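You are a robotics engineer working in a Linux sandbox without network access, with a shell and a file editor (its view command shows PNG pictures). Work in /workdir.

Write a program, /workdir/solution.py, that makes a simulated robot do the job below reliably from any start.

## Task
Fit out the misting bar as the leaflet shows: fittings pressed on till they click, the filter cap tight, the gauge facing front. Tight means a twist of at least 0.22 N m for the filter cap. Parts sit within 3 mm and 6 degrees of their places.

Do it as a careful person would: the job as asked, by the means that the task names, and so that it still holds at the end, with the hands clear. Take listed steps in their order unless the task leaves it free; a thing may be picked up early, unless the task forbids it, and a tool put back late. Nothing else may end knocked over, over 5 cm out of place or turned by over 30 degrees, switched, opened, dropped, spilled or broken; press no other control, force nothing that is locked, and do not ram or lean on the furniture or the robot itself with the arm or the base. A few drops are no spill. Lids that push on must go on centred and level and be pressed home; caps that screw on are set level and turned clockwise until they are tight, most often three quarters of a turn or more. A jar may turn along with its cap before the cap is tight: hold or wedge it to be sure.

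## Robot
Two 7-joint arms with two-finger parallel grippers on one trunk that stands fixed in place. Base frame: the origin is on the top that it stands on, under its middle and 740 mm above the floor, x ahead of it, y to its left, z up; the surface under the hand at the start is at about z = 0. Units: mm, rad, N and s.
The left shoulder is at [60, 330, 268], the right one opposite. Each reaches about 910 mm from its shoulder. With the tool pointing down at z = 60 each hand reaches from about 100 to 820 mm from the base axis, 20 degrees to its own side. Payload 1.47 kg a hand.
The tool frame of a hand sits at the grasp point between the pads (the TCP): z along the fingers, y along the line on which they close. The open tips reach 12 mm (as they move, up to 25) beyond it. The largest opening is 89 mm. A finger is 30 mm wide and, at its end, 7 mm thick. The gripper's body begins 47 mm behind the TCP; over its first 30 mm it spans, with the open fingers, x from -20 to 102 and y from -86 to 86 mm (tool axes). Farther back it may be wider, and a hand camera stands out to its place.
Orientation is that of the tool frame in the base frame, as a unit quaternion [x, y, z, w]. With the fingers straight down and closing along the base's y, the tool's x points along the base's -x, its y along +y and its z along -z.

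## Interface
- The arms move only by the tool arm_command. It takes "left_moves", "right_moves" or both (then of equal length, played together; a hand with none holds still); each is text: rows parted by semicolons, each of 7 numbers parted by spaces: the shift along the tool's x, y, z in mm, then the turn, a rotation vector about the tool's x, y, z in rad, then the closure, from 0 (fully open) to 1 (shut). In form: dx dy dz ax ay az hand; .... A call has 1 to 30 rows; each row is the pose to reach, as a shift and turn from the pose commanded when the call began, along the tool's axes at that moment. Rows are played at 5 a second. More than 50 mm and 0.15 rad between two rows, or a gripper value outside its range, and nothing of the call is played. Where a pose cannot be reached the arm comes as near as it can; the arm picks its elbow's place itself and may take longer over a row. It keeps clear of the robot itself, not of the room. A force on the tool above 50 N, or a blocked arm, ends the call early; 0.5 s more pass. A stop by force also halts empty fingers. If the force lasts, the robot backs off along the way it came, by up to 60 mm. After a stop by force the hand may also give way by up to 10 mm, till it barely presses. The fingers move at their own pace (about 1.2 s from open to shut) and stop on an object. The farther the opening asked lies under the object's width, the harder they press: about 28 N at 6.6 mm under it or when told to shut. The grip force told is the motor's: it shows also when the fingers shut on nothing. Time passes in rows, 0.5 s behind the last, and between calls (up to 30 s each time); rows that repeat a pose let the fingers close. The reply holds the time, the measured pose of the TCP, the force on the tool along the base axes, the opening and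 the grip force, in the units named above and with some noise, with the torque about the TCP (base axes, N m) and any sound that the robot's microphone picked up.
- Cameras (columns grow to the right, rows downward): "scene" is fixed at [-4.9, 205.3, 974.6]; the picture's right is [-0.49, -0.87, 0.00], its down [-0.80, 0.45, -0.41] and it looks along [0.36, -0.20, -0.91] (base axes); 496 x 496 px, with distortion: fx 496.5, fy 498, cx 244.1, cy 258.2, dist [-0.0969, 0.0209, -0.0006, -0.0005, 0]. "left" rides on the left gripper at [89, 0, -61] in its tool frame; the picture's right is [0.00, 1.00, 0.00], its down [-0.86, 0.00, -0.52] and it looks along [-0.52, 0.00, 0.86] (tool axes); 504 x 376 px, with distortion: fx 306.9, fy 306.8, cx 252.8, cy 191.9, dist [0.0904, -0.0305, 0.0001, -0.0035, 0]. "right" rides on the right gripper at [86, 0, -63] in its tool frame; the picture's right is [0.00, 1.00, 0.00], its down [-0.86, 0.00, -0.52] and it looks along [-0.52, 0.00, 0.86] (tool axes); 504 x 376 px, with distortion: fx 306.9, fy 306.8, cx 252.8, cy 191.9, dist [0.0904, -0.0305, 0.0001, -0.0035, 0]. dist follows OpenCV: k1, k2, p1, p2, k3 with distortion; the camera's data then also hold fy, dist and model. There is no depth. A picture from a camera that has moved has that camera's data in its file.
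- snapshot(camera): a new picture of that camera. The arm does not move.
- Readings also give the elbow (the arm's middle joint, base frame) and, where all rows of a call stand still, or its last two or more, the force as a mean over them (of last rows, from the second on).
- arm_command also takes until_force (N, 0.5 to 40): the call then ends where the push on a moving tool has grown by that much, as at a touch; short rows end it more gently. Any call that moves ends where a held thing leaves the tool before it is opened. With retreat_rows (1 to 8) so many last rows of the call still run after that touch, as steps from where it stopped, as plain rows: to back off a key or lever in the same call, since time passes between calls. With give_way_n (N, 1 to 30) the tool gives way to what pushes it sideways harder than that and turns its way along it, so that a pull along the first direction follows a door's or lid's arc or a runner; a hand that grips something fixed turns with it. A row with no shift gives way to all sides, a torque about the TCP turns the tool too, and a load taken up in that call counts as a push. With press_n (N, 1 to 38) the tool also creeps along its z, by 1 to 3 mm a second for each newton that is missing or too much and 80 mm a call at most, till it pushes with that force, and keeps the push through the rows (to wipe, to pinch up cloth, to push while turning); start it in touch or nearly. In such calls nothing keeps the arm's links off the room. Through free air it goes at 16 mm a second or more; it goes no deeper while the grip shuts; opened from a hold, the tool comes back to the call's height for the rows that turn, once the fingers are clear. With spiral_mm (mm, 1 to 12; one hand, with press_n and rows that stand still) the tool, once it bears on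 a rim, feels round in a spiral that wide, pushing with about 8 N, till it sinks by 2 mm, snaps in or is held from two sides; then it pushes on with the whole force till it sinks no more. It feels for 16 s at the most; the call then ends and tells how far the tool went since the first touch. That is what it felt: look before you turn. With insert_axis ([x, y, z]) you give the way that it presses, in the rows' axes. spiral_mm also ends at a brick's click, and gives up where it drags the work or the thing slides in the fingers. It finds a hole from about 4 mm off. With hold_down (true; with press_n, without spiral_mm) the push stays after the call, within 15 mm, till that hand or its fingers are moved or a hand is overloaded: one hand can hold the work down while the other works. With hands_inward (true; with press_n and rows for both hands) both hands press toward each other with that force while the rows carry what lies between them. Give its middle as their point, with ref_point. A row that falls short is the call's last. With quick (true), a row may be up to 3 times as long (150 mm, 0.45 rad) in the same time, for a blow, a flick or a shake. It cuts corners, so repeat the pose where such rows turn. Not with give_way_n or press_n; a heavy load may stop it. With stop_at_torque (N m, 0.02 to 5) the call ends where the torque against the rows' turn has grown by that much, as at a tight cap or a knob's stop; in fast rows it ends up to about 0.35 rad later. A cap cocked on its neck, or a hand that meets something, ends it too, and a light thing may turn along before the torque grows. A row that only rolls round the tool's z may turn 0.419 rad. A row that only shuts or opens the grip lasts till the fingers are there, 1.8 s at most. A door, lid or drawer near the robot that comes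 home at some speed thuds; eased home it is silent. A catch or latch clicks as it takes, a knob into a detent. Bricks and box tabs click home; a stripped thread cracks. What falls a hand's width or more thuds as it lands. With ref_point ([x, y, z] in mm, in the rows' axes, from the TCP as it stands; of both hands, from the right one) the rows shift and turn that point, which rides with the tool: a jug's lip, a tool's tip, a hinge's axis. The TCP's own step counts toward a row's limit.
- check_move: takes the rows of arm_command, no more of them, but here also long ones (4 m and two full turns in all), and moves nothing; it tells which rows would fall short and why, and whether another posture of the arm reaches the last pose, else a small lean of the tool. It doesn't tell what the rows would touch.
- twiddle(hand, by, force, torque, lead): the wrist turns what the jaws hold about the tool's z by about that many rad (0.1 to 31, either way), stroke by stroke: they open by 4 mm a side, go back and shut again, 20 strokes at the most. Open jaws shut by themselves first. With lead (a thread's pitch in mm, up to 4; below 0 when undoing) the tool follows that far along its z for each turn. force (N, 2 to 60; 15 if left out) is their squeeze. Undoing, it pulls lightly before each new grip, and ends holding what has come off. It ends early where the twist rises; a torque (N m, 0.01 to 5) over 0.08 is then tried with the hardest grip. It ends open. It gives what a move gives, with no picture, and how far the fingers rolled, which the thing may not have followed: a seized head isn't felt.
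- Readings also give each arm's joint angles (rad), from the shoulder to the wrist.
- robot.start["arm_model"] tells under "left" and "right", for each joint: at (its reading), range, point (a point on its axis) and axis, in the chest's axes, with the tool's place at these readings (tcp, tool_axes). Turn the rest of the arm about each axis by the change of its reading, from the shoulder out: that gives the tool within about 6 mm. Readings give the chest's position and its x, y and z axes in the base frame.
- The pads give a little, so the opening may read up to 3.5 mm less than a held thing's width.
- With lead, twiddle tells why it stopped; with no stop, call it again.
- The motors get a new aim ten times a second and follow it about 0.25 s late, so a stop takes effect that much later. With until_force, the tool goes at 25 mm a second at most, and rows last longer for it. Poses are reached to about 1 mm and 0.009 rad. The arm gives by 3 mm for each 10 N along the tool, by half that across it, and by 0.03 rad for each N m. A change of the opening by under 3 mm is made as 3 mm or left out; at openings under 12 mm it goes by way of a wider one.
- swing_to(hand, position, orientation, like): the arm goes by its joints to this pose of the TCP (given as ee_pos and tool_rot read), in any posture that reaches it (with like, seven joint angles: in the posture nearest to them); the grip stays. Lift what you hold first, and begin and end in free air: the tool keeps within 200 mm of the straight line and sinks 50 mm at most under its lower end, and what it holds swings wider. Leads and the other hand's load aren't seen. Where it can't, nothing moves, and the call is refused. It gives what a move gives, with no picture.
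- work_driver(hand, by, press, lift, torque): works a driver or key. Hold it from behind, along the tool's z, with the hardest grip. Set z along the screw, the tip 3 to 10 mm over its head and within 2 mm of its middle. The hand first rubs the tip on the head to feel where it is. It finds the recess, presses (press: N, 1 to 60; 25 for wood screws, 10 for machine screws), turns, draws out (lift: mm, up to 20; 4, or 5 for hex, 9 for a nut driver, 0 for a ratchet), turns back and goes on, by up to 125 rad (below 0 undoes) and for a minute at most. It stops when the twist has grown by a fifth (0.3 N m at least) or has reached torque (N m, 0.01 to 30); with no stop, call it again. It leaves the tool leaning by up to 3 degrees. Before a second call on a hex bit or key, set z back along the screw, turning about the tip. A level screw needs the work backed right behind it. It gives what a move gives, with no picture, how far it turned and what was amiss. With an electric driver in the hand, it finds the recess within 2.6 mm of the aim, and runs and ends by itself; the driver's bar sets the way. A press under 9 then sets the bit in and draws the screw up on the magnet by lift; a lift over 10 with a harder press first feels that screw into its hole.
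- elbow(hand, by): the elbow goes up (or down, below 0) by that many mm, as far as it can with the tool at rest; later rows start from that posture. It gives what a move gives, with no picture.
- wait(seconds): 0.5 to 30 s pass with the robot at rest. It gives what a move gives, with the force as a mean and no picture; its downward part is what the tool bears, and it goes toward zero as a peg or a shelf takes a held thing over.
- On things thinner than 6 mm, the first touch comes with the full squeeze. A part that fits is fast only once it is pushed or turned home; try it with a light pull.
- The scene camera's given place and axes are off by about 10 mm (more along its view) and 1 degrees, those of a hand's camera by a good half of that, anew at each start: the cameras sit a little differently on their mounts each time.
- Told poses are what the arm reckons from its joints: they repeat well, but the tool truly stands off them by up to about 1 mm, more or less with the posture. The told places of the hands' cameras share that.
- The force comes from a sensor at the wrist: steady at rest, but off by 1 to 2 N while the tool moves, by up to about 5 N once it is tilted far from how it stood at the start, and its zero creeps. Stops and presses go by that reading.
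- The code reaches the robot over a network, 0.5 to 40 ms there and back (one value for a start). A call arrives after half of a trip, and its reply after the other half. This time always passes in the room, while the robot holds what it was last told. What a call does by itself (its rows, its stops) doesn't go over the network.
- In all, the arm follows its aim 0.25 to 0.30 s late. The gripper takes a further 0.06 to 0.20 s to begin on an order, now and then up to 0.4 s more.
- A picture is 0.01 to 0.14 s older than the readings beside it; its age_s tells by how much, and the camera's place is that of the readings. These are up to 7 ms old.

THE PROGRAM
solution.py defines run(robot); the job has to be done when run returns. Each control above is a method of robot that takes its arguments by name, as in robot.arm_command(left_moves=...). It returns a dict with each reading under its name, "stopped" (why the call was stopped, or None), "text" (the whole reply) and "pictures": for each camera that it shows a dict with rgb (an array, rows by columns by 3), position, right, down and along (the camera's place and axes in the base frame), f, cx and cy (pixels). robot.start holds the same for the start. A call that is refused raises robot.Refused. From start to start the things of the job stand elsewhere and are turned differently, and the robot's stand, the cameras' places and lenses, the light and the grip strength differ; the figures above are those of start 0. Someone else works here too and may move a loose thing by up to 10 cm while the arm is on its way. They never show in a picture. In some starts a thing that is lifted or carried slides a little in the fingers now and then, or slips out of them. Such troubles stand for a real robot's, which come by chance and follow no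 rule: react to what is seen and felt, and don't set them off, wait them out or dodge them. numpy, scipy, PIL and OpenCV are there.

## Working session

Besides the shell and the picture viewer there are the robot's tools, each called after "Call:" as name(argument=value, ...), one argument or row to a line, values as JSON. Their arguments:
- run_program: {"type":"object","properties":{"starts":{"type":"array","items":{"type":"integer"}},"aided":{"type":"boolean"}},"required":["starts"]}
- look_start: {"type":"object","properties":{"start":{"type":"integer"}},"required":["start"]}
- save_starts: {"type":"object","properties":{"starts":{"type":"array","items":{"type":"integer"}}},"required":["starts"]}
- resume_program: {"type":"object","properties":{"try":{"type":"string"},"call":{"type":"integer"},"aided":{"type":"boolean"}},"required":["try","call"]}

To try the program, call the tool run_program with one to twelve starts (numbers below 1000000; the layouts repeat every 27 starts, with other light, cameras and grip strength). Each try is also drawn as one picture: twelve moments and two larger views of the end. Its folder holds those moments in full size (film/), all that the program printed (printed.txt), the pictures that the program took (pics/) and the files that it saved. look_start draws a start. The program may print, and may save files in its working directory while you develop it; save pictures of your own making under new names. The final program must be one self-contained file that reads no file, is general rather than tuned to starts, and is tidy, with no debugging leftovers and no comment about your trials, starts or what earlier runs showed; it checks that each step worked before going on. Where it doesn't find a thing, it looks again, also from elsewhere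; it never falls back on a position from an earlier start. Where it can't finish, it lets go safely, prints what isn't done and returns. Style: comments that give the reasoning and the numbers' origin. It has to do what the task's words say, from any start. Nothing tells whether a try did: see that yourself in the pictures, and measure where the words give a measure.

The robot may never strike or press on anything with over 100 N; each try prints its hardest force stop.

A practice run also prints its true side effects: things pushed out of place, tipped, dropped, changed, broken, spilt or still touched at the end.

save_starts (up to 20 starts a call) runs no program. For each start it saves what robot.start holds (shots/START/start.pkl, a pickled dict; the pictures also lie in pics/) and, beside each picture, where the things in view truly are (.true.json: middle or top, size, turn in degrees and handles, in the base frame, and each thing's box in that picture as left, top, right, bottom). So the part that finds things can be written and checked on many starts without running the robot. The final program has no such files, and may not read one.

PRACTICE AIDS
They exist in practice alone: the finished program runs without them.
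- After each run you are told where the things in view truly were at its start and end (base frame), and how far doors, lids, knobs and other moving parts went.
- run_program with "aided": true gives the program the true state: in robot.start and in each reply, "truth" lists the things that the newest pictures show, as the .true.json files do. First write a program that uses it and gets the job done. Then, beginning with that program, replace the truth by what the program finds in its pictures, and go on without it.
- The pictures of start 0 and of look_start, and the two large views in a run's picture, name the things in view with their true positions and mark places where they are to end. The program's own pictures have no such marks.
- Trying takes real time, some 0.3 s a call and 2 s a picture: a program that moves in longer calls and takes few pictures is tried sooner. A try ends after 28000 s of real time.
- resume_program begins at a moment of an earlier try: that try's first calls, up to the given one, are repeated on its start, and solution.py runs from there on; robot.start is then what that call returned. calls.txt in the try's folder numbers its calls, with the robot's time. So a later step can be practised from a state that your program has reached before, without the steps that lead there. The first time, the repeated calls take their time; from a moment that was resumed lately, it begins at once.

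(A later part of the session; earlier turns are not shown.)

View /workdir/view/a.png

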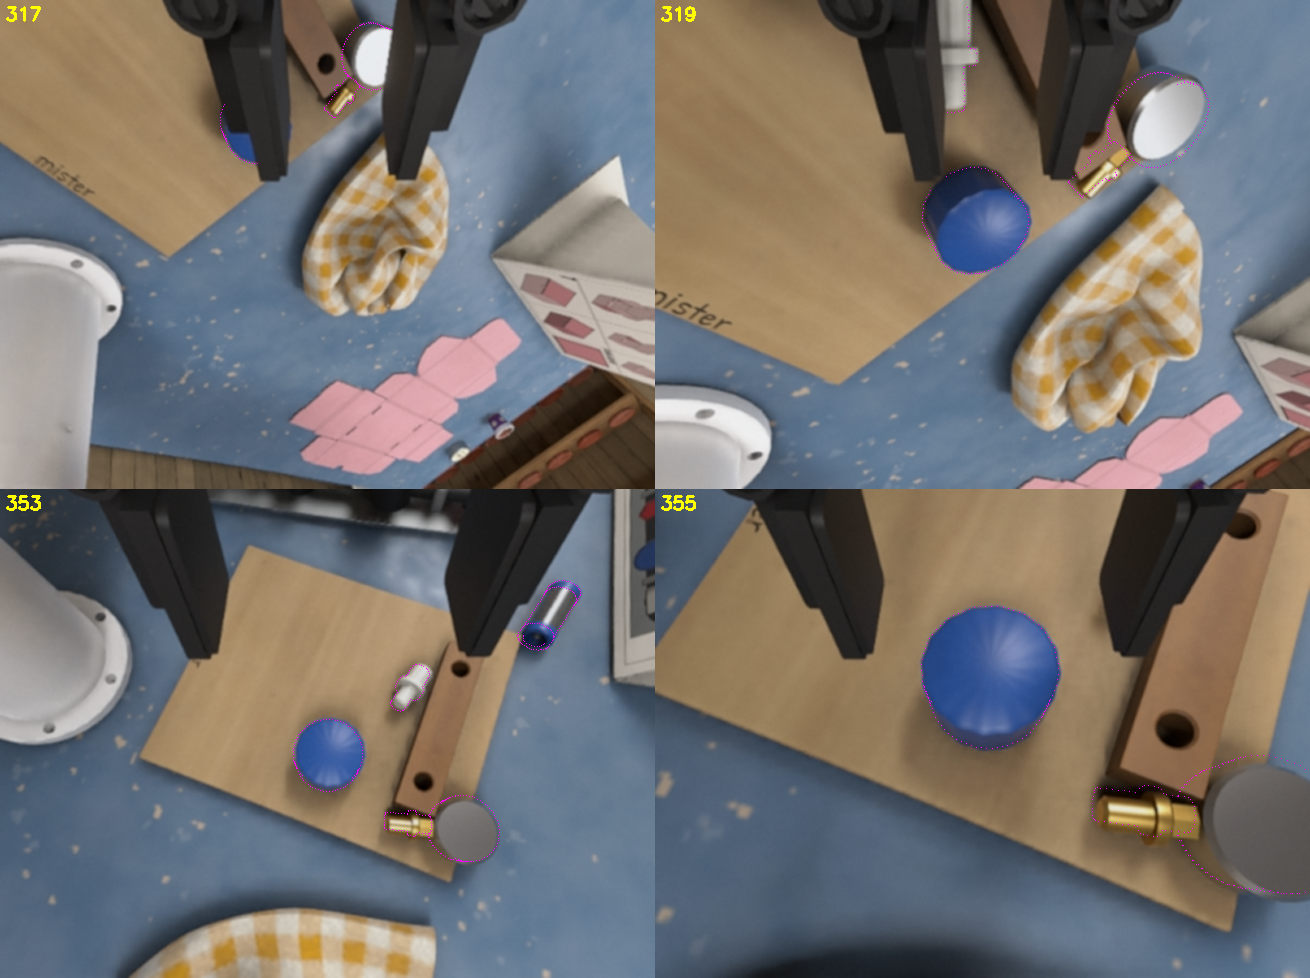

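```bash
cd /workdir; wc -l src/*; cat src/a_geometry.py src/b_kit.py
```

```text
   133 src/a_geometry.py
   239 src/b_kit.py
   479 src/c_vision.py
   237 src/d_space.py
   236 src/e_hand.py
   196 src/f_bench.py
   166 src/g_plan.py
   461 src/h_job.py
  2147 total
import copy
from collections import namedtuple

import cv2
import numpy as np
from scipy import ndimage
from scipy.optimize import least_squares
from scipy.spatial.transform import Rotation

# --------------------------------------------------------------------------------------
# Geometry. A pose is a 4 x 4 matrix; every helper also takes stacks of them.
# --------------------------------------------------------------------------------------

X, Y, UP = np.eye(3)
DEG = np.pi / 180


class Setback(Exception):
    """A step did not go as planned; the caller looks again and tries anew."""


class Lost(Setback):
    """A thing can't be found anywhere."""


class Moved(Setback):
    """Things are no longer where they were seen."""

    def __init__(self, things):
        super().__init__("no longer in place: " + ", ".join(thing.name for thing in things))
        self.things = things


def length(v):
    return np.linalg.norm(v, axis=-1)


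def unit(v):
    return np.asarray(v, float) / np.maximum(length(v), 1e-9)[..., None]


def dot(a, b):
    return (a * b).sum(-1)


def angle(a, b):
    return np.arccos(np.clip(dot(unit(a), unit(b)), -1, 1))


def swivel(a, b):
    """The rotation vector of the shortest turn from one direction to another."""
    return unit(np.cross(a, b)) * angle(a, b)[..., None]


def pose(place=(0, 0, 0), axes=np.eye(3)):
    place, axes = np.asarray(place, float), np.asarray(axes, float)
    result = np.zeros(np.broadcast_shapes(place.shape[:-1], axes.shape[:-2]) + (4, 4))
    result[..., :3, :3], result[..., :3, 3], result[..., 3, 3] = axes, place, 1
    return result


def turn(axis, by):
    """The pose that turns about a unit axis through the origin (Rodrigues' formula)."""
    cross = np.cross(np.eye(3), axis)
    by = np.asarray(by, float)[..., None, None]
    return pose(axes=np.eye(3) + np.sin(by) * cross + (1 - np.cos(by)) * cross @ cross)


def twist(step):
    """The pose of a shift (first three numbers) and a rotation vector (last three)."""
    step = np.asarray(step, float)
    return pose(step[..., :3], Rotation.from_rotvec(step[..., 3:].reshape(-1, 3)).as_matrix().reshape(*step.shape[:-1], 3, 3))


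def about(pivot, step):
    """The same with the turn about a pivot."""
    return pose(pivot) @ twist(step) @ pose(np.negative(pivot))


def step_of(frame):
    """The inverse of twist()."""
    return np.concatenate([frame[..., :3, 3], Rotation.from_matrix(frame[..., :3, :3]).as_rotvec()], -1)


def inverse(frame):
    axes = np.swapaxes(frame[..., :3, :3], -1, -2)
    return pose(-(axes @ frame[..., :3, 3:])[..., 0], axes)


def carry(frame, points):
    """Points given in a frame, as seen from outside it."""
    points = np.asarray(points, float)
    if points.ndim == 1:
        return frame[..., :3, :3] @ points + frame[..., :3, 3]
    return points @ np.swapaxes(frame[..., :3, :3], -1, -2) + frame[..., None, :3, 3]


def raised(frame, height):
    return pose(np.multiply.outer(height, UP)) @ frame


def heading(direction):
    return np.arctan2(direction[..., 1], direction[..., 0])


def grid(*ranges):
    """Every combination of the values, one column for each range."""
    return [g.ravel() for g in np.meshgrid(*[np.asarray(r) for r in ranges], indexing="ij")]


def circle(count):
    return np.arange(count) * 2 * np.pi / count


def box_distance(points, low, high):
    """Distance from points to a box along the axes; below zero inside it."""
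    out = np.maximum(low - points, points - high)
    return length(np.maximum(out, 0)) + np.minimum(out.max(-1), 0)


def box_corners(low, high):
    return np.column_stack(grid(*zip(low, high))).astype(float)


FINGERS_DOWN = pose(axes=np.diag([-1, 1, -1]))


def leaning_tools(yaws, leans, toward):
    """Tool orientations: fingers down, turned by a yaw, then leant toward a heading."""
    yaw, lean, way = grid(yaws, leans, toward)
    keep = (lean > 0) | (way == way[0])
    yaw, lean, way = yaw[keep], lean[keep], way[keep]
    return turn(UP, way) @ turn(Y, lean) @ turn(UP, yaw - way) @ FINGERS_DOWN


# --------------------------------------------------------------------------------------
# The things of the job, built from convex pieces. Sizes are the kit's, in mm, measured in
# calibrated pictures. A part's z runs from its foot (the end that goes on) to its top.
# --------------------------------------------------------------------------------------

COLOURS = ["red", "yellow", "green", "blue", "white", "brass", "metal", "steel", "black", "wood", "rack", "table", "none"]
RANDOM = np.random.default_rng(0)
SIDES = 24  # a round piece's facets: they stray from the circle by under 1 % of its radius


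class Piece:
    """A convex solid between two polygons, with points along its edges."""

    def __init__(self, colour, lower, upper, spacing):
        self.colour, count = colour, len(lower)
        self.corners = np.vstack([lower, upper])
        self.middle = self.corners.mean(0)
        after = np.roll(np.arange(count), -1)
        end = np.cross(lower[1] - lower[0], lower[2] - lower[1])
        normals = unit(np.vstack([np.cross(lower[after] - lower, upper - lower), end, end]))
        anchors = np.vstack([lower, lower[0], upper[0]])
        normals *= np.sign(dot(normals, anchors - self.middle))[:, None]
        self.planes = np.column_stack([normals, -dot(normals, anchors)])
        self.volume = cv2.contourArea(np.float32((lower - lower[0]) @ np.linalg.svd(end[None])[2][1:].T)) * length(upper.mean(0) - lower.mean(0))
        side = np.arange(count)
        start, stop = np.vstack([lower, upper, lower]), np.vstack([lower[after], upper[after], upper])
        faces = np.column_stack([np.tile(side, 3), np.r_[[count] * count, [count + 1] * count, (side - 1) % count]])
        shares = np.maximum(1, np.round(length(stop - start) / spacing)).astype(int)
        edge = np.repeat(np.arange(len(shares)), shares)
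        along = np.concatenate([(np.arange(n) + 0.5) / n for n in shares])
        self.points = start[edge] + (stop - start)[edge] * along[:, None]
        self.tangents, self.normals = unit(stop - start)[edge], normals[faces[edge]]


def drum(colour, z0, z1, r0, r1=None, frame=pose(), sides=SIDES):
    ring = np.column_stack([np.sin(circle(sides)), np.cos(circle(sides)), np.zeros(sides)])
    ends = [carry(frame, ring * r + UP * z) for z, r in ((z0, r0), (z1, r1 or r0))]
    return Piece(colour, *ends, spacing=2.0)


def block(colour, low, high, frame=pose()):
    corners = carry(frame, box_corners(low, high))
    return Piece(colour, corners[[0, 4, 6, 2]], corners[[1, 5, 7, 3]], spacing=8.0)


class Shape:
    """Pieces for the cameras; balls (x, y, z, radius) and slabs for keeping clear."""

    def __init__(self, pieces, balls=(), slabs=()):
        self.pieces, self.slabs = list(pieces), list(slabs)
        self.balls = np.reshape(balls, (-1, 4))
        self.colours = np.array([p.colour for p in pieces])
        self.owner = np.concatenate([[k] * len(p.points) for k, p in enumerate(pieces)])
        self.points, self.tangents, self.normals = (
            np.concatenate([getattr(p, name) for p in pieces]) for name in ("points", "tangents", "normals"))
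        self.planes = np.array([np.resize(p.planes, (SIDES + 2, 4)) for p in pieces])
        self.middles = np.array([p.middle for p in pieces])
        self.radii = np.array([length(p.corners - p.middle).max() for p in pieces])
        self.corners = np.vstack([p.corners for p in pieces])
        self.middle = (self.corners.min(0) + self.corners.max(0)) / 2

    def depth(self, points):
        """For each point and piece, how far inside the piece it lies (below zero: outside)."""
        return -(self.planes[..., :3] @ points.T + self.planes[..., 3:]).max(1).T

    def spots(self, count):
        """Random points inside the coloured pieces, and as many in a shell round them."""
        coloured = [p for p in self.pieces if p.colour not in ("none", "steel") and p.volume > 30]
        shares = np.sqrt([p.volume for p in coloured])
        inside, shell = [], []
        for piece, share in zip(coloured, np.ceil(count * shares / shares.sum()).astype(int)):
            ends = RANDOM.choice(piece.points, (2, 8 * share))
            points = ends[0] + (ends[1] - ends[0]) * RANDOM.uniform(0.1, 0.3, (8 * share, 1))
            inside += [(*p, COLOURS.index(piece.colour)) for p in points[:share]]
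            out = unit(ends[0] - piece.middle)
            points = ends[0] + out * max(6, 0.1 * length(piece.corners - piece.middle).max())
            shell += [(*p, COLOURS.index(piece.colour)) for p in points[self.depth(points).max(1) < -3][:share]]
        return np.array(inside), np.array(shell)


def rod(start, stop, radius):
    """Balls in a row, close enough to stand for a rod."""
    count = 2 + int(length(np.subtract(stop, start)) / max(0.8 * radius, 4))
    return [(*p, radius) for p in np.linspace(start, stop, count)]


def hoop(frame, radius, thickness):
    """Balls round the rim of a disc and one in its middle."""
    ring = np.column_stack([np.sin(circle(12)), np.cos(circle(12)), np.zeros(12)]) * (radius - thickness)
    return [(*p, thickness) for p in carry(frame, np.vstack([ring, [0, 0, 0]]))]


def slab(colour, low, high, frame=pose()):
    """A block that is kept clear of as a whole and, with balls of no size, by its edges."""
    piece = block(colour, low, high, frame)
    upper = piece.points[carry(inverse(frame), piece.points)[:, 2] > high[2] - 0.01]
    return piece, [(*p, 0) for p in upper], (frame, np.array(low, float), np.array(high, float))


def turned(profile):
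    """A lathe-turned part from its sections (colour, from z, to z, radius[, upper radius])."""
    balls = []
    for _, z0, z1, *radii in profile:
        r = max(radii)
        if z1 - z0 < 1:
            continue
        if r > 11:
            balls += [b for z in np.linspace(min(z0 + 4, z1 - 4), z1 - 4, 1 + int((z1 - z0) / 10)) for b in hoop(pose(UP * z), r + 0.5, 5)]
        else:
            inset = min(0.5 * r, (z1 - z0) / 2)
            balls += rod(UP * (z0 + inset), UP * (z1 - inset), r + 0.3)
    return Shape([drum(*section) for section in profile], balls)


RISERS = {"green": 126, "yellow": 101, "red": 76}


def riser_profile(colour, tall):
    return [(colour, 0, 16, 5.7), (colour, 16, 20, 10.3), (colour, 20, tall - 24, 6.4),
            ("black", tall - 24, tall - 11, 8.3), ("black", tall - 11, tall, 4.3)]


def nozzle_profile(colour):
    # The hexagon at the foot counts as round, midway between its flats and its corners.
    return [(colour, 0, 11.5, 8.9), (colour, 11.5, 17, 8.5), (colour, 17, 20.5, 8.5, 3), ("none", 20.5, 26, 1.3),
            (colour, 26, 30, 2, 8.5), (colour, 30, 32, 8.5)]


STOPPER = [("white", 0, 16, 5.7), ("white", 16, 21, 10.3), ("white", 21, 37, 7.5)]
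SCREEN = [("black", -0.05, 0.5, 8), ("blue", 0, 6, 12), ("steel", 6, 44, 11.5), ("blue", 44, 50, 12), ("black", 49.5, 50.05, 8)]
CAP = [("blue", 0, 23.5, 24.2), ("blue", 23.5, 26, 24.2, 22)]
COUPLING = [("brass", 0, 22, 13.2), ("brass", 22, 34, 9.9), ("brass", 34, 54, 6.5, 5.5)]
GAUGE_STEM = [("brass", 0, 16, 5.7), ("brass", 16, 20, 8.5), ("brass", 20, 30, 6)]
DIAL = pose(UP * 51) @ turn(X, 90 * DEG)  # its z looks out of the face, along the gauge's -y


def gauge_shape():
    stem = turned(GAUGE_STEM)
    dial = [drum(*section, 21, frame=DIAL) for section in (("metal", -10, -9), ("steel", -9, 9), ("metal", 9, 10))]
    balls = [b for z in (-5.5, 5.5) for b in hoop(DIAL @ pose(UP * z), 21.5, 5.5)]
    return Shape(stem.pieces + dial, [*stem.balls, *balls])


def tap_shape():
    # Six lobes, two of them along y, as in the leaflet's view from above.
    return Shape([drum("red", 0, 13, 17, sides=6), drum("red", 13, 16, 17, 14.5, sides=6)], hoop(pose(UP * 8), 17.5, 8.5))


# The stand's frame: the middle of its plate, x toward the bend, the front toward -y.
ROW = 36.0
RING_TOP = 52.3
RINGS = {"white": -120.0, "green": -50.0, "yellow": 20.0, "red": 90.0}
INLET, TAP_STEM, HOUSING, GAUGE_SOCKET = -120.0, -55.0, 25.0, 100.0


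def stand_shape():
    plate, balls, plate_slab = slab("none", (-150, -65, 0), (150, 65, 4))
    posts = [(x, ROW, section) for colour, x in RINGS.items() for section in (
        ("none", 12, 44, 12), (colour, 44, RING_TOP, 12.85), ("black", RING_TOP - 0.3, RING_TOP + 0.02, 7.6))]
    posts += [(INLET, -ROW, ("none", 12, 44, 12)), (INLET, -ROW, ("brass", 44, 62, 6.9)),
              (TAP_STEM, -ROW, ("none", 12, 46, 14)), (TAP_STEM, -ROW, ("brass", 46, 57.5, 3.6)),
              (HOUSING, -ROW, ("none", 12, 74, 18.5)), (GAUGE_SOCKET, -ROW, ("none", 12, RING_TOP, 13))]
    pieces = [plate]
    for x, y, section in posts:
        pieces.append(drum(*section, frame=pose((x, y, 0))))
        balls += [(x + u, y + v, z, r) for u, v, z, r in turned([section]).balls]
    for start, stop in (((-120, ROW), (135, ROW)), ((-120, -ROW), (135, -ROW)), ((135, -ROW), (135, ROW))):
        run = np.subtract(stop, start)
        pieces.append(drum("none", 0, length(run), 10, frame=pose((*start, 22)) @ turn(UP, heading(run)) @ turn(Y, 90 * DEG)))
        balls += rod((*start, 22), (*stop, 22), 14)  # the pipe with its clips
    return Shape(pieces, balls, [plate_slab])


BOARD_TOP, RACK_TOP, RACK_LENGTHS = 8.5, 26.3, (160, 130)


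def board_shape(rack_length):
    """A board with the rack along its +x side."""
    parts = [slab("wood", (-120, -100, 0), (120, 100, BOARD_TOP)), slab("rack", (66, -rack_length / 2, BOARD_TOP), (94, rack_length / 2, RACK_TOP))]
    return Shape([p[0] for p in parts], parts[0][1] + parts[1][1], [p[2] for p in parts])


def leaflet_shape():
    """A tent of card: the origin in the middle of its front edge, leaning back toward +x."""
    gable = np.array([(0., 0, 0), (193, 0, 0), (172, 0, 265)])
    _, balls, behind_sheet = slab("none", (0, -210, -170), (316, 210, 0), turn(Y, -57 * DEG))
    return Shape([Piece("metal", gable - 210 * Y, gable + 210 * Y, spacing=8.0)], balls, [behind_sheet])


class Thing:
    """A shape and where it stands, once that is known. A search for it starts from its
    `marks`: patches of some colour and width at some height over the table."""

    flat, squat, spigot = True, False, 0.0

    def __init__(self, name, shape, marks, yaws=circle(12)):
        self.name, self.shape, self.marks, self.yaws, self.pose = name, shape, marks, yaws, None
        self.whereabouts = None  # where to look first when its pose is unknown
        self.inside, self.shell = shape.spots(60) if marks else (None, None)

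    @property
    def middle(self):
        return carry(self.pose, self.shape.middle)


class Part(Thing):
    """A loose part. It may lie, lean or stand, on the table, on a board or in a rack."""

    flat = False

    def __init__(self, name, shape, colour, width, heights=(13, 30), more=()):
        super().__init__(name, shape, [(colour, width, height) for height in heights] + list(more))
        self.spigot = 16.0 if name in ("gauge", "stopper") or "riser" in name else 0.0
        # The turns about its axis that leave it looking the same, and those at which the pads
        # may close on it: the gauge has its faces and its rim.
        turns = {"gauge": circle(2), "tap": circle(6)}.get(name, circle(24))
        self.rolls = [0, np.pi / 2] if name == "gauge" else [0]
        self.twins = turn(UP, turns)
        if name == "screen":  # its two ends are alike
            self.twins = np.concatenate([self.twins, about(shape.middle, np.r_[0, 0, 0, np.pi * X]) @ self.twins])
        self.squat = name in ("cap", "tap")  # these lie on their foot
        self.mounted = None  # its pose on the stand, once it is there
        self.holds = []


def make_things():
    stand = Thing("stand", stand_shape(), [("green", 22, 50)])
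    boards = [Thing("board", board_shape(rack_length), [("wood", 150, 5)]) for rack_length in RACK_LENGTHS]
    leaflet = Thing("leaflet", leaflet_shape(), [("metal", 200, 60)], np.linspace(-0.5, 0.5, 7))  # it faces its reader
    parts = [Part(f"{c} riser", turned(riser_profile(c, tall)), c, 16, (15, 50)) for c, tall in RISERS.items()]
    parts += [Part("cap", turned(CAP), "blue", 45, (30,)), Part("tap", tap_shape(), "red", 30, (15,)),
              Part("coupling", turned(COUPLING), "brass", 24, (17,)),
              Part("gauge", gauge_shape(), "brass", 14, (15, 33), [("metal", 30, 62)]),
              Part("screen", turned(SCREEN), "blue", 16, (16, 50, 58))]
    parts += [Part(f"{c} nozzle", turned(nozzle_profile(c)), c, 18, (14,)) for c in RISERS]
    parts += [Part("stopper", turned(STOPPER), "white", 18, (15,))]
    return stand, boards, leaflet, parts
```

```bash
cd /workdir; cat src/c_vision.py
```

```text
# --------------------------------------------------------------------------------------
# Seeing. Pictures become maps of how well each pixel fits each colour of the kit; a thing
# is located by laying its outline on the edges of these maps in several pictures at once.
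# --------------------------------------------------------------------------------------


def ramp(value, zero, one):
    return np.clip((value - zero) / (one - zero), 0, 1)


TABLE_TINT = np.array([-0.18, 0.16])  # the table's log ratios of red and blue to green, in white light


def colour_maps(rgb, casts):
    """Membership from 0 to 1 in each colour. Log ratios to green don't change with shade;
    the ramps lie in the gaps between the materials' measured ratios. `casts` gathers the
    camera's colour cast, picture by picture, as read from the table."""
    level = np.log(cv2.GaussianBlur(rgb.astype(np.float32), (0, 0), 0.6) + 8)
    u, v = level[..., 0] - level[..., 1], level[..., 2] - level[..., 1]
    bluish = (v - u > 0.22) & (v - u < 0.55)
    if bluish.mean() > 0.15:
        casts.append([np.median(u[bluish]), np.median(v[bluish])] - TABLE_TINT)
    cast = np.float32(np.median(casts, 0) if casts else (0, 0))
    u, v, light = u - cast[0], v - cast[1], level.max(-1)
    light = light - np.median(light)
    gold, redness, blueness = -u - v, u + 0.5 * v, v + 0.4 * u
    grey = ramp(np.hypot(u - 0.035, v + 0.055), 0.19, 0.12)  # warmed by light from the boards
    warm = ramp(u, -0.15, 0) * ramp(redness, 0.35, 0.2)
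    maps = {
        "red": ramp(redness, 0.22, 0.42),
        "yellow": warm * ramp(gold, 0.35, 0.7),
        "brass": warm * ramp(gold, 0.17, 0.29) * ramp(gold, 1.0, 0.7),
        "green": ramp(gold, 0.25, 0.55) * ramp(u, 0, -0.2),
        "blue": ramp(blueness, 0.15, 0.27) * ramp(u, 0.2, 0.05),
        "white": grey * ramp(light, -0.3, 0.1),
        "metal": grey,
        "steel": grey,
        "black": ramp(light, -0.45, -0.85) * ramp(np.hypot(u, v), 0.45, 0.25),
        "wood": warm * ramp(v, -0.1, -0.18) * ramp(gold, 0.35, 0.22) * ramp(u - 0.2 * light, 0.3, 0.2),
        "rack": warm * ramp(u - 0.2 * light, 0.17, 0.27) * ramp(gold, 0.28, 0.18),
        "table": ramp(v - u, 0.08, 0.2) * ramp(blueness, 0.27, 0.15),
        "none": np.zeros_like(u),
    }
    return np.uint8(np.stack([maps[c] for c in COLOURS]) * 255)


def sample(image, pixels):
    """Bilinear look-up at pixels (rows, columns, 2); zero outside the picture."""
    return cv2.remap(image, pixels.astype(np.float32), None, cv2.INTER_LINEAR).astype(np.float32)


class View:
    """A picture of a hand's camera."""

    def __init__(self, picture, hand):
        self.hand, self.tool, self.gap, self.told = hand, hand.pose, hand.gap, told_camera(picture)
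        self.rgb = np.ascontiguousarray(picture["rgb"])
        self.maps = colour_maps(self.rgb, hand.casts)
        self.focal = np.array([picture["f"], picture.get("fy", picture["f"])])
        self.centre = np.array([picture["cx"], picture["cy"]])
        self.lens = np.asarray(picture.get("dist", np.zeros(5)), float)
        self.mask_fingers()
        self.past_fingers = self.open.copy()
        for piece in hand.part.shape.pieces if hand.part else ():
            self.cover(self.open, carry(self.tool @ hand.grasp, piece.corners), 0)

    @property
    def camera(self):
        return self.told @ self.hand.correction

    @property
    def eye(self):
        return self.camera[:3, 3]

    def project(self, points):
        local = carry(inverse(self.camera), points)
        # Points far outside the field of view are held at its rim, where the lens model still holds.
        flat = np.clip(local[..., :2] / np.maximum(local[..., 2:], 1e-3), -1.3, 1.3)
        x, y = flat[..., 0], flat[..., 1]
        k1, k2, p1, p2, k3 = self.lens
        square = x * x + y * y
        radial = 1 + square * (k1 + square * (k2 + square * k3))
        bent = np.stack([x * radial + 2 * p1 * x * y + p2 * (square + 2 * x * x),
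                         y * radial + 2 * p2 * x * y + p1 * (square + 2 * y * y)], -1)
        return bent * self.focal + self.centre

    def cover(self, image, corners, value):
        """Paints the outline of a convex solid."""
        if carry(inverse(self.camera), corners)[:, 2].min() > 5:
            cv2.fillConvexPoly(image, cv2.convexHull(np.int32(np.round(self.project(corners)))), value)

    def mask_fingers(self):
        """`open` marks the pixels that the fingers don't hide; more is left out while the
        camera's place on the hand is still uncertain."""
        self.open = np.zeros(self.rgb.shape[:2], np.uint8)
        self.open[2:-2, 2:-2] = 255
        slack = 0.0 if self.hand.calibrated else 9.0
        for corners in finger_corners(self.gap)[[0, 1, 2, 4, 5, 6]]:
            self.cover(self.open, carry(self.tool, corners + slack * np.sign(corners - corners.mean(0))), 0)

    def without(self, others):
        """This view, less the pixels that things other than the boards account for."""
        view = copy.copy(self)
        view.open = self.open.copy()
        for other in others:
            for piece in other.shape.pieces if other.name != "board" else ():
                self.cover(view.open, carry(other.pose, piece.corners), 0)
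        return view

    def of_load(self, others):
        """This view in the tool's frame, for the part that is held. Whatever else has that
        part's colour is left out, since it may show right behind it."""
        view, alike = copy.copy(self), set(self.hand.part.shape.colours) - {"black", "none"}
        view.open = self.past_fingers.copy()
        for other in others:
            for piece in (piece for piece in other.shape.pieces if piece.colour in alike):
                self.cover(view.open, carry(other.pose, piece.corners + 2 * unit(piece.corners - piece.middle)), 0)
        view.told = inverse(self.tool) @ self.told
        return view

    def colour_at(self, colours, pixels):
        """Membership of each pixel (nearest look-up) in its colour, and whether it is in view."""
        rows, columns = self.open.shape
        u = np.clip(pixels[..., 0] + 0.5, 0, columns - 1).astype(int)
        v = np.clip(pixels[..., 1] + 0.5, 0, rows - 1).astype(int)
        return self.maps[colours, v, u] / 255, self.open[v, u] > 0


def struck(shape, eye, points, reach, colours=None):
    """Whether the line from the eye through each point, `reach` times as long, meets a piece
    (of the point's colour, if colours are given). All in the shape's frame."""
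    rays = (points - eye) * reach
    towards = shape.middles - eye
    along = np.clip(rays @ towards.T / dot(rays, rays)[:, None], 0, 1)
    near = dot(towards, towards) - 2 * along * (rays @ towards.T) + along ** 2 * dot(rays, rays)[:, None] < shape.radii ** 2
    ray, piece = np.nonzero(near if colours is None else near & (colours[:, None] == shape.colours))
    height = (shape.planes[..., :3] @ eye + shape.planes[..., 3])[piece]
    rate = (shape.planes[piece, :, :3] @ rays[ray, :, None])[..., 0]
    share = -height / np.where(np.abs(rate) < 1e-9, 1e-9, rate)
    enter = np.where(rate < -1e-9, share, 0).max(1, initial=0)
    leave = np.where(rate >= -1e-9, share, 1).min(1, initial=1)
    result = np.zeros(len(points), bool)
    result[ray[enter < leave]] = True
    return result


class Outline:
    """The points of a shape's outline that a view shows, with the way out of it at each."""

    def __init__(self, view, shape, frame, others=()):
        self.view = view
        eye = carry(inverse(frame), view.eye)
        sight = shape.points - eye
        facing = dot(shape.normals, sight[:, None])
        colours = shape.colours[shape.owner]
        rim = np.flatnonzero((facing[:, 0] * facing[:, 1] < 0) & (colours != "none"))
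        points, colours = shape.points[rim], colours[rim]
        out = unit(np.cross(shape.tangents[rim], sight[rim]))
        out *= np.sign(dot(out, shape.normals[rim].sum(1)))[:, None]
        # A point counts if nothing hides it, and if no piece of its own colour lies beside it.
        lifted = points + 0.1 * out - 0.4 * unit(sight[rim])
        beside = points + out * length(sight[rim])[:, None] * 1.5 / view.focal[0]
        shown = ~struck(shape, eye, lifted, 1) & ~struck(shape, eye, beside, 2, colours)
        self.whole = shown.sum()
        for other in others:
            into = inverse(other.pose)
            shown &= ~struck(other.shape, carry(into, view.eye), carry(into @ frame, lifted), 0.99)
        shown &= view.colour_at(0, view.project(carry(frame, points)))[1]
        self.points, self.out = points[shown], out[shown]
        self.colours = np.array([COLOURS.index(c) for c in colours[shown]], int)
        self.pieces = shape.owner[rim][shown]

    def match(self, frame, reach):
        """Searches `reach` pixels in and out for the edge at which each point's colour ends.
        Returns the points, their pixels per mm of motion, the edges' offsets and their clarity."""
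        view = self.view
        points, out = carry(frame, self.points), self.out @ frame[:3, :3].T
        pixels = view.project(points)
        way = view.project(points + 0.1 * out) - pixels
        offsets = np.arange(-reach - 2, reach + 2.1, 0.5)
        line = pixels[:, None] + unit(way)[:, None] * offsets[:, None]
        member = np.zeros(line.shape[:2], np.float32)
        for colour in np.unique(self.colours):
            member[self.colours == colour] = sample(view.maps[colour], line[self.colours == colour]) / 255
        rgb, in_view = sample(view.rgb, line), sample(view.open, line) > 250
        # The colour must end within 2 px of the edge; the picture's own slope then places it finely.
        ending = np.maximum(member[:, :-8] - member[:, 8:], 0) * (in_view[:, :-8] & in_view[:, 8:])
        slope = length(rgb[:, 6:-2] - rgb[:, 2:-6])
        offsets = offsets[4:-4]
        rating = ending * np.sqrt(slope) * np.exp(-0.5 * (offsets / reach) ** 2)
        best, row = rating.argmax(1), np.arange(len(points))
        near = np.abs(offsets - offsets[best, None]) <= 1.5
        peak = np.maximum(slope - 0.7 * (slope * near).max(1, keepdims=True), 0) * near + 1e-6 * near
        clarity = ending[row, best] * ramp(slope[row, best], 4, 14)
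        return points, out * 10 * length(way)[:, None], peak @ offsets / peak.sum(1), clarity


FREE = np.array([8, 8, 8, 0.4, 0.4, 0.4])  # how far a first guess may be off: mm and rad, along the base axes
STANDING = np.array([8, 8, 0.5, 1e-3, 1e-3, 0.4])  # the same for a part that stands upright
FLAT = np.array([15, 15, 1e-3, 1e-6, 1e-6, 0.1])  # and for a large thing that stands flat on the table


def outlines(views, shape, frame, others=()):
    found = [Outline(view, shape, frame, others) for view in views]
    return [o for o in found if len(o.points) >= 6]


def edge_equations(outline, frame, reach, pivot):
    """The weighted rows that tie a small motion about the pivot to the edges found."""
    points, rate, offset, clarity = outline.match(frame, reach)
    weight = np.sqrt(clarity / (1 + (offset / (0.35 * reach)) ** 2))
    # The errors of one picture go together, so its points count as 30 at the most.
    weight *= np.sqrt(min(1, 30 / len(points))) / 0.4
    return np.hstack([rate, np.cross(points - pivot, rate)]) * weight[:, None], offset * weight


def fit(views, shape, frame, spread=FREE, others=(), reaches=(6, 4, 3, 2)):
    """Moves a shape till its outline lies on the edges (Gauss-Newton). `spread` tells how
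    far it is likely to be from the pose given."""
    moved = np.zeros(6)
    for reach in reaches:
        seen = outlines(views, shape, frame, others)
        for _ in range(2 if seen else 0):
            pivot = carry(frame, shape.middle)
            rows, offsets = (np.concatenate(part) for part in zip(*(edge_equations(o, frame, reach, pivot) for o in seen)))
            rows = rows * spread
            step = np.linalg.solve(rows.T @ rows + np.eye(6), rows.T @ offsets - moved)
            moved += step
            frame = about(pivot, spread * step) @ frame
    return frame


def agreement(views, shape, frame, others=()):
    """The share of a shape's visible outline that lies on an edge of the right colour, and
    how many whole outlines the pictures show between them."""
    shares, weights = [], []
    for outline in outlines(views, shape, frame, others):
        _, _, offset, clarity = outline.match(frame, 3)
        # Bare steel often mirrors what lies beside it, so a missing edge there says little.
        trust = np.where(outline.colours == COLOURS.index("steel"), 0.3, 1)
        shares.append(np.average(np.sqrt(clarity) * np.exp(-0.5 * (offset / 1.2) ** 2), weights=trust))
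        weights.append(len(offset) / outline.whole)
    # A quarter of a picture of no agreement is counted in, so that a glimpse proves little.
    return np.dot(shares, weights) / (sum(weights) + 0.25), sum(weights)


MOUNT = np.array([8, 8, 8, 0.012, 0.012, 0.012])  # how far a camera may sit off its told place, by the task's figures


def reconcile(hand, sightings, thing):
    """A first guess at a camera's true place, from the poses that single pictures give a thing."""
    first = sightings[0][1]
    pixels = np.array([view.project(carry(frame, thing.shape.middles)) for view, frame in sightings])

    def misfit(moved):
        hand.correction, thing.pose = twist(moved[:6] * MOUNT), first @ twist(moved[6:] * FLAT)
        seen = np.array([view.project(carry(thing.pose, thing.shape.middles)) for view, _ in sightings])
        return np.r_[(seen - pixels).ravel() / 5, moved]

    misfit(least_squares(misfit, np.zeros(12), loss="soft_l1").x)


def calibrate(hand, views, things, reaches=(8, 5, 3, 2, 2)):
    """Finds the camera's true place on its hand together with the poses of flat-standing
    things: only the right place makes pictures from different sides agree."""
    size = 6 * len(things)
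    spread = np.r_[np.tile(FLAT, len(things)), MOUNT]
    moved = np.r_[np.zeros(size), step_of(hand.correction)] / spread
    for reach in reaches:
        seen = [(k, o) for k, t in enumerate(things) for o in outlines(views, t.shape, t.pose)]
        for _ in range(3):
            normal, right = np.eye(size + 6), -moved
            for k, outline in seen:
                thing, view = things[k], outline.view
                rows, offsets = edge_equations(outline, thing.pose, reach, thing.middle)
                full = np.zeros((len(rows), size + 6))
                full[:, 6 * k:6 * k + 6] = rows
                if view.hand is hand:
                    about_eye = np.hstack([rows[:, :3], rows[:, 3:] + np.cross(thing.middle - view.eye, rows[:, :3])])
                    full[:, size:] = -about_eye @ np.kron(np.eye(2), view.camera[:3, :3])
                full *= spread
                normal, right = normal + full.T @ full, right + full.T @ offsets
            step = np.linalg.solve(normal, right)
            moved, step = moved + step, (step * spread).reshape(-1, 6)
            for thing, own in zip(things, step):
                thing.pose = about(thing.middle, own) @ thing.pose
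            hand.correction = hand.correction @ twist(step[-1])


def patches(views, mark, space, low, high):
    """The three most telling free places where the pictures agree on a patch of colour."""
    colour, width, height = mark
    xs, ys = (np.arange(low[k], high[k], width / 5) for k in (0, 1))
    points = np.stack(np.meshgrid(xs, ys, [height], indexing="ij"), -1)[:, :, 0]
    total, seen = 0, 0.5
    for view in views:
        member, shown = view.colour_at(COLOURS.index(colour), view.project(points))
        total, seen = total + member * shown, seen + shown
    share = total / seen
    # A patch of the right width stands out from its surroundings; a wide area does not.
    rating = cv2.GaussianBlur(share, (0, 0), 1.5) - 0.8 * cv2.GaussianBlur(share, (0, 0), 6)
    peaks = (rating == cv2.dilate(rating, np.ones((9, 9)))) & (rating > 0.07) & (seen > 1)
    places = points[peaks][np.argsort(-rating[peaks])]
    return places[(space.round_points(places) > 0) & ~space.covered(places)][:3]


def colour_score(views, thing, frames):
    """How well each pose puts the thing's inside on its colours and its shell off them."""
    means = []
    for spots in (thing.inside, thing.shell):
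        points, total, seen = carry(frames, spots[:, :3]), 0, 0.3
        for view in views:
            member, shown = view.colour_at(spots[:, 3].astype(int), view.project(points))
            total, seen = total + member * shown, seen + shown
        counted = (frames[..., 2:3, 2] < 0.96) | (spots[:, 2] > thing.spigot - 1)  # an upright spigot is hidden
        means.append(dot(total / seen, counted) / counted.sum(-1))
    return means[0] - 0.5 * means[1]


def hovering(part, frames, space):
    """How far each pose floats over what lies under it. Upright on a rack, a spigot is in a hole."""
    points = carry(frames, part.shape.corners[::2])
    height = (points[..., 2] - space.ground(points)).min(-1)
    racked = (frames[..., 2, 2] > 0.96) & (space.ground(frames[..., :3, 3]) == RACK_TOP)
    return height + part.spigot * racked


def buried(thing, frame, others):
    """Whether a thing in this pose would reach well into another, as the leaflet's drawings would."""
    points = carry(frame, thing.shape.corners[::3] * 0.8 + thing.shape.middle * 0.2)
    return any(np.mean(o.shape.depth(carry(inverse(o.pose), points)).max(1) > 0.5) > 0.15
               for o in others if thing.flat or o.name != "board")


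def apart(thing, frame, other):
    """How far the ends of a thing's axis (of a flat thing: its corners) lie apart in two poses."""
    marks = thing.shape.corners if thing.flat else thing.shape.middle * [[0], [2]]
    return length(carry(frame, marks) - carry(other, marks)).max()


def rough_poses(views, thing, mark, place, space):
    """Climbs toward the best colour score from many orientations at a patch, each by 30
    random steps at a time. Returns every climber's score and pose."""
    frames = turn(UP, thing.yaws)
    if not thing.flat:
        frames = np.concatenate([frames @ turn(X, 90 * DEG), turn(UP, np.arange(7) * np.pi / 7), frames[:1] @ turn(Y, np.pi)])
    spots = thing.inside[thing.inside[:, 3] == COLOURS.index(mark[0]), :3]
    frames = pose((place - carry(frames, RANDOM.choice(spots, 30))) * [1, 1, 0], frames[:, None, :3, :3])
    size = length(thing.shape.corners - thing.shape.middle).max()
    stir = max(mark[1], 18) * np.r_[0.15, 0.15, 0, np.array([not thing.flat, not thing.flat, 1]) * 0.15 / size]
    for scale in (1, 1, 0.7, 0.5, 0.3, 0):
        frames = frames.reshape(-1, 4, 4)
        if not thing.flat:
            frames = raised(frames, -hovering(thing, frames, space))
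        scores = colour_score(views, thing, frames).reshape(-1, 30)
        best = frames[30 * np.arange(len(scores)) + scores.argmax(1)]
        steps = RANDOM.normal(size=(len(best), 30, 6)) * stir * scale * (np.arange(30) > 0)[:, None]
        frames = about(carry(best, thing.shape.middle)[:, None], steps) @ best[:, None]
    return list(zip(scores.max(1), best))


def facing_views(views, place, count):
    """The pictures that show a place largest."""
    showing = [v for v in views if v.colour_at(0, v.project(place[None]))[1][0]]
    return sorted(showing, key=lambda v: length(v.eye - place))[:count]


def merit(views, thing, frame, others):
    """How sure it is that a thing stands in a pose: by its edges, its colours and its footing."""
    score = (agreement(views, thing.shape, frame, others)[0] + colour_score(views, thing, frame)) / 2
    if not thing.flat:
        space = Space(others)
        score -= 0.03 * max(abs(hovering(thing, frame, space)) - 3, 0) + space.covered(carry(frame, thing.shape.middle[None]))[0]
    # Seen from above, a part looks much the same on its head, but seldom stands so.
    return score - buried(thing, frame, others) - (frame[2, 2] < -0.5) * (0.3 if thing.squat else 0.06)


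def laid_down(part, frame, space):
    """A lying part rests where its middle is lowest, which tells its tilt better than
    pictures from above do. None if it finds no such rest nearby, as when it is propped up."""
    tilts = np.linspace(-7, 7, 29) * DEG
    frames = about(carry(frame, part.shape.middle), np.outer(tilts, np.r_[0, 0, 0, unit(np.cross(UP, frame[:3, 2]))])) @ frame
    points = carry(frames, part.shape.points)
    gaps = (points[..., 2] - space.ground(points)).min(-1)
    k = gaps.argmax()
    return raised(frames[k], -gaps[k]) if 0 < k < len(tilts) - 1 and abs(gaps[k]) < 2.5 else None


def settle(views, thing, frame, others, stages=4):
    """Refines a rough pose; returns it with its merit."""
    spread, reaches = (FLAT, (12, 8, 5, 3)) if thing.flat else (FREE, (6, 4, 3, 2))
    frame = fit(views, thing.shape, frame, spread, others, reaches[:stages])
    if not thing.flat and abs(frame[2, 2]) > 0.8:
        # A part that is nearly upright stands quite upright, unless an edge props it up.
        middle = carry(frame, thing.shape.middle)
        upright = about(middle, np.r_[0, 0, 0, swivel(frame[:3, 2], UP * frame[2, 2])]) @ frame
        rise = -hovering(thing, upright, Space(others))
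        if rise < 3.5:
            frame = fit(views, thing.shape, raised(upright, rise), STANDING, others, reaches[stages - 2:stages])
    elif not thing.flat and stages == 4:
        resting = laid_down(thing, frame, Space(others))
        if resting is not None:
            frame = fit(views, thing.shape, resting, STANDING * [1, 1, 0.2, 1, 1, 1], others, reaches[2:])
    return frame, merit(views, thing, frame, others)


def search(views, thing, others, low=(80, -650), high=(640, 780)):
    """The best pose for a thing within an area, and its merit."""
    others = [t for t in others if t.pose is not None and t is not thing]
    views = [view.without(others) for view in views]
    space = Space(others)
    rough = []
    for mark in thing.marks:
        for place in patches(views, mark, space, low, high):
            near = views if thing.flat else facing_views(views, place, 6)
            rough += [(score, frame, near) for score, frame in rough_poses(near, thing, mark, place, space)
                      if not buried(thing, frame, others)]
    # Colours tell the place well but the orientation poorly: the edges decide among the best.
    distinct = []
    for score, frame, near in sorted(rough, key=lambda r: -r[0]):
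        if len(distinct) < 12 and all(apart(thing, frame, other) > 8 for other, _ in distinct):
            distinct.append((frame, near))
    tried = sorted(((*settle(near, thing, frame, others, 2), near) for frame, near in distinct), key=lambda t: -t[1])
    return max((settle(near, thing, frame, others) for frame, _, near in tried[:3]), key=lambda f: f[1], default=(None, 0))


def find_slide(views, part, grasp):
    """Where a held part is in the tool's frame, if the pictures clearly show it to have left
    its grasp; else None. It can only have slid or swivelled along the pads."""

    def rated(start, shift, tilt):
        found = fit(views, part.shape, start, np.array([shift, 0.3, shift, 0.005, tilt, 0.005]))
        return found, agreement(views, part.shape, found)[0]

    x, z, tilt = grid(np.arange(-12, 13, 3), np.arange(-12, 13, 3), np.arange(-40, 41, 10) * DEG)
    starts = about((0, 0, 18), np.column_stack([x, 0 * x, z, 0 * x, tilt, 0 * x])) @ grasp
    starts = [grasp, *starts[np.argsort(-colour_score(views, part, starts))[:5]]]
    slid, score = max((rated(start, 4, 0.15) for start in starts), key=lambda r: r[1])
    return slid if score > max(rated(grasp, 0.3, 0.005)[1] + 0.1, 0.35) else None


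def choose_rack(views, board):
    """Gives a board the rack, long or short, that the pictures show on it."""
    shapes = [board_shape(rack_length) for rack_length in RACK_LENGTHS]
    fits = [(shape, fit(views, shape, board.pose @ turn(UP, half), FLAT, (), (8, 5, 3))) for shape in shapes for half in (0, np.pi)]
    board.shape, board.pose = max(fits, key=lambda found: agreement(views, *found)[0])


def needle_contrast(view, face):
    """How much darker than its flanks the line is on which a dial's needle rests: from the
    hub down to the left. `face` has its origin in the middle of that side of the gauge."""
    along, aside, right, up = np.meshgrid(np.arange(0, 13), [0, -5, 5], np.arange(-2, 2.1, 0.5), np.arange(-2, 2.1), indexing="ij")
    points = np.stack([right + (aside - along) * 0.707, up - (aside + along) * 0.707, 0 * up], -1)
    pixels = view.project(carry(face, points.reshape(-1, 3))).reshape(13 * 3, -1, 2)
    level = np.log(sample(view.rgb, pixels)[..., 1] + 8).reshape(13, 3, -1)
    return np.max(np.median(level[:, 1:].min(1) - level[:, 0], 0))


def find_clutter(views, known):
    """Whatever else is large and stands on the table, as balls: a block of 16 mm cells from
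    which every cell is carved away through which a picture shows the table."""
    cells = np.stack(np.meshgrid(np.arange(70, 660, 16), np.arange(-800, 800, 16), np.arange(8, 280, 16), indexing="ij"), -1)
    points = cells.reshape(-1, 3)
    seen, bare = np.zeros((2, len(points)))
    for view in views:
        member, shown = view.colour_at(COLOURS.index("table"), view.project(points))
        seen, bare = seen + shown, bare + member * shown
    solid = ((seen >= 2) & (bare < 0.8)).reshape(cells.shape[:3])
    feet = cells[:, :, 0].reshape(-1, 3)
    clear_of_known = Space(known, floor=-np.inf).round_points(feet) > 25
    # Loose parts are under 64 mm wide and so don't count.
    solid[..., 0] = ndimage.binary_opening(solid[..., 0] & clear_of_known.reshape(solid.shape[:2]), np.ones((4, 4)))
    solid = np.logical_and.accumulate(solid, axis=2)
    skin = solid & ~ndimage.binary_erosion(solid)
    clutter = Thing("clutter", Shape([drum("none", -2, -1, 1)], np.insert(cells[skin], 3, 13, axis=1)), [])
    clutter.pose = pose()
    return clutter
```

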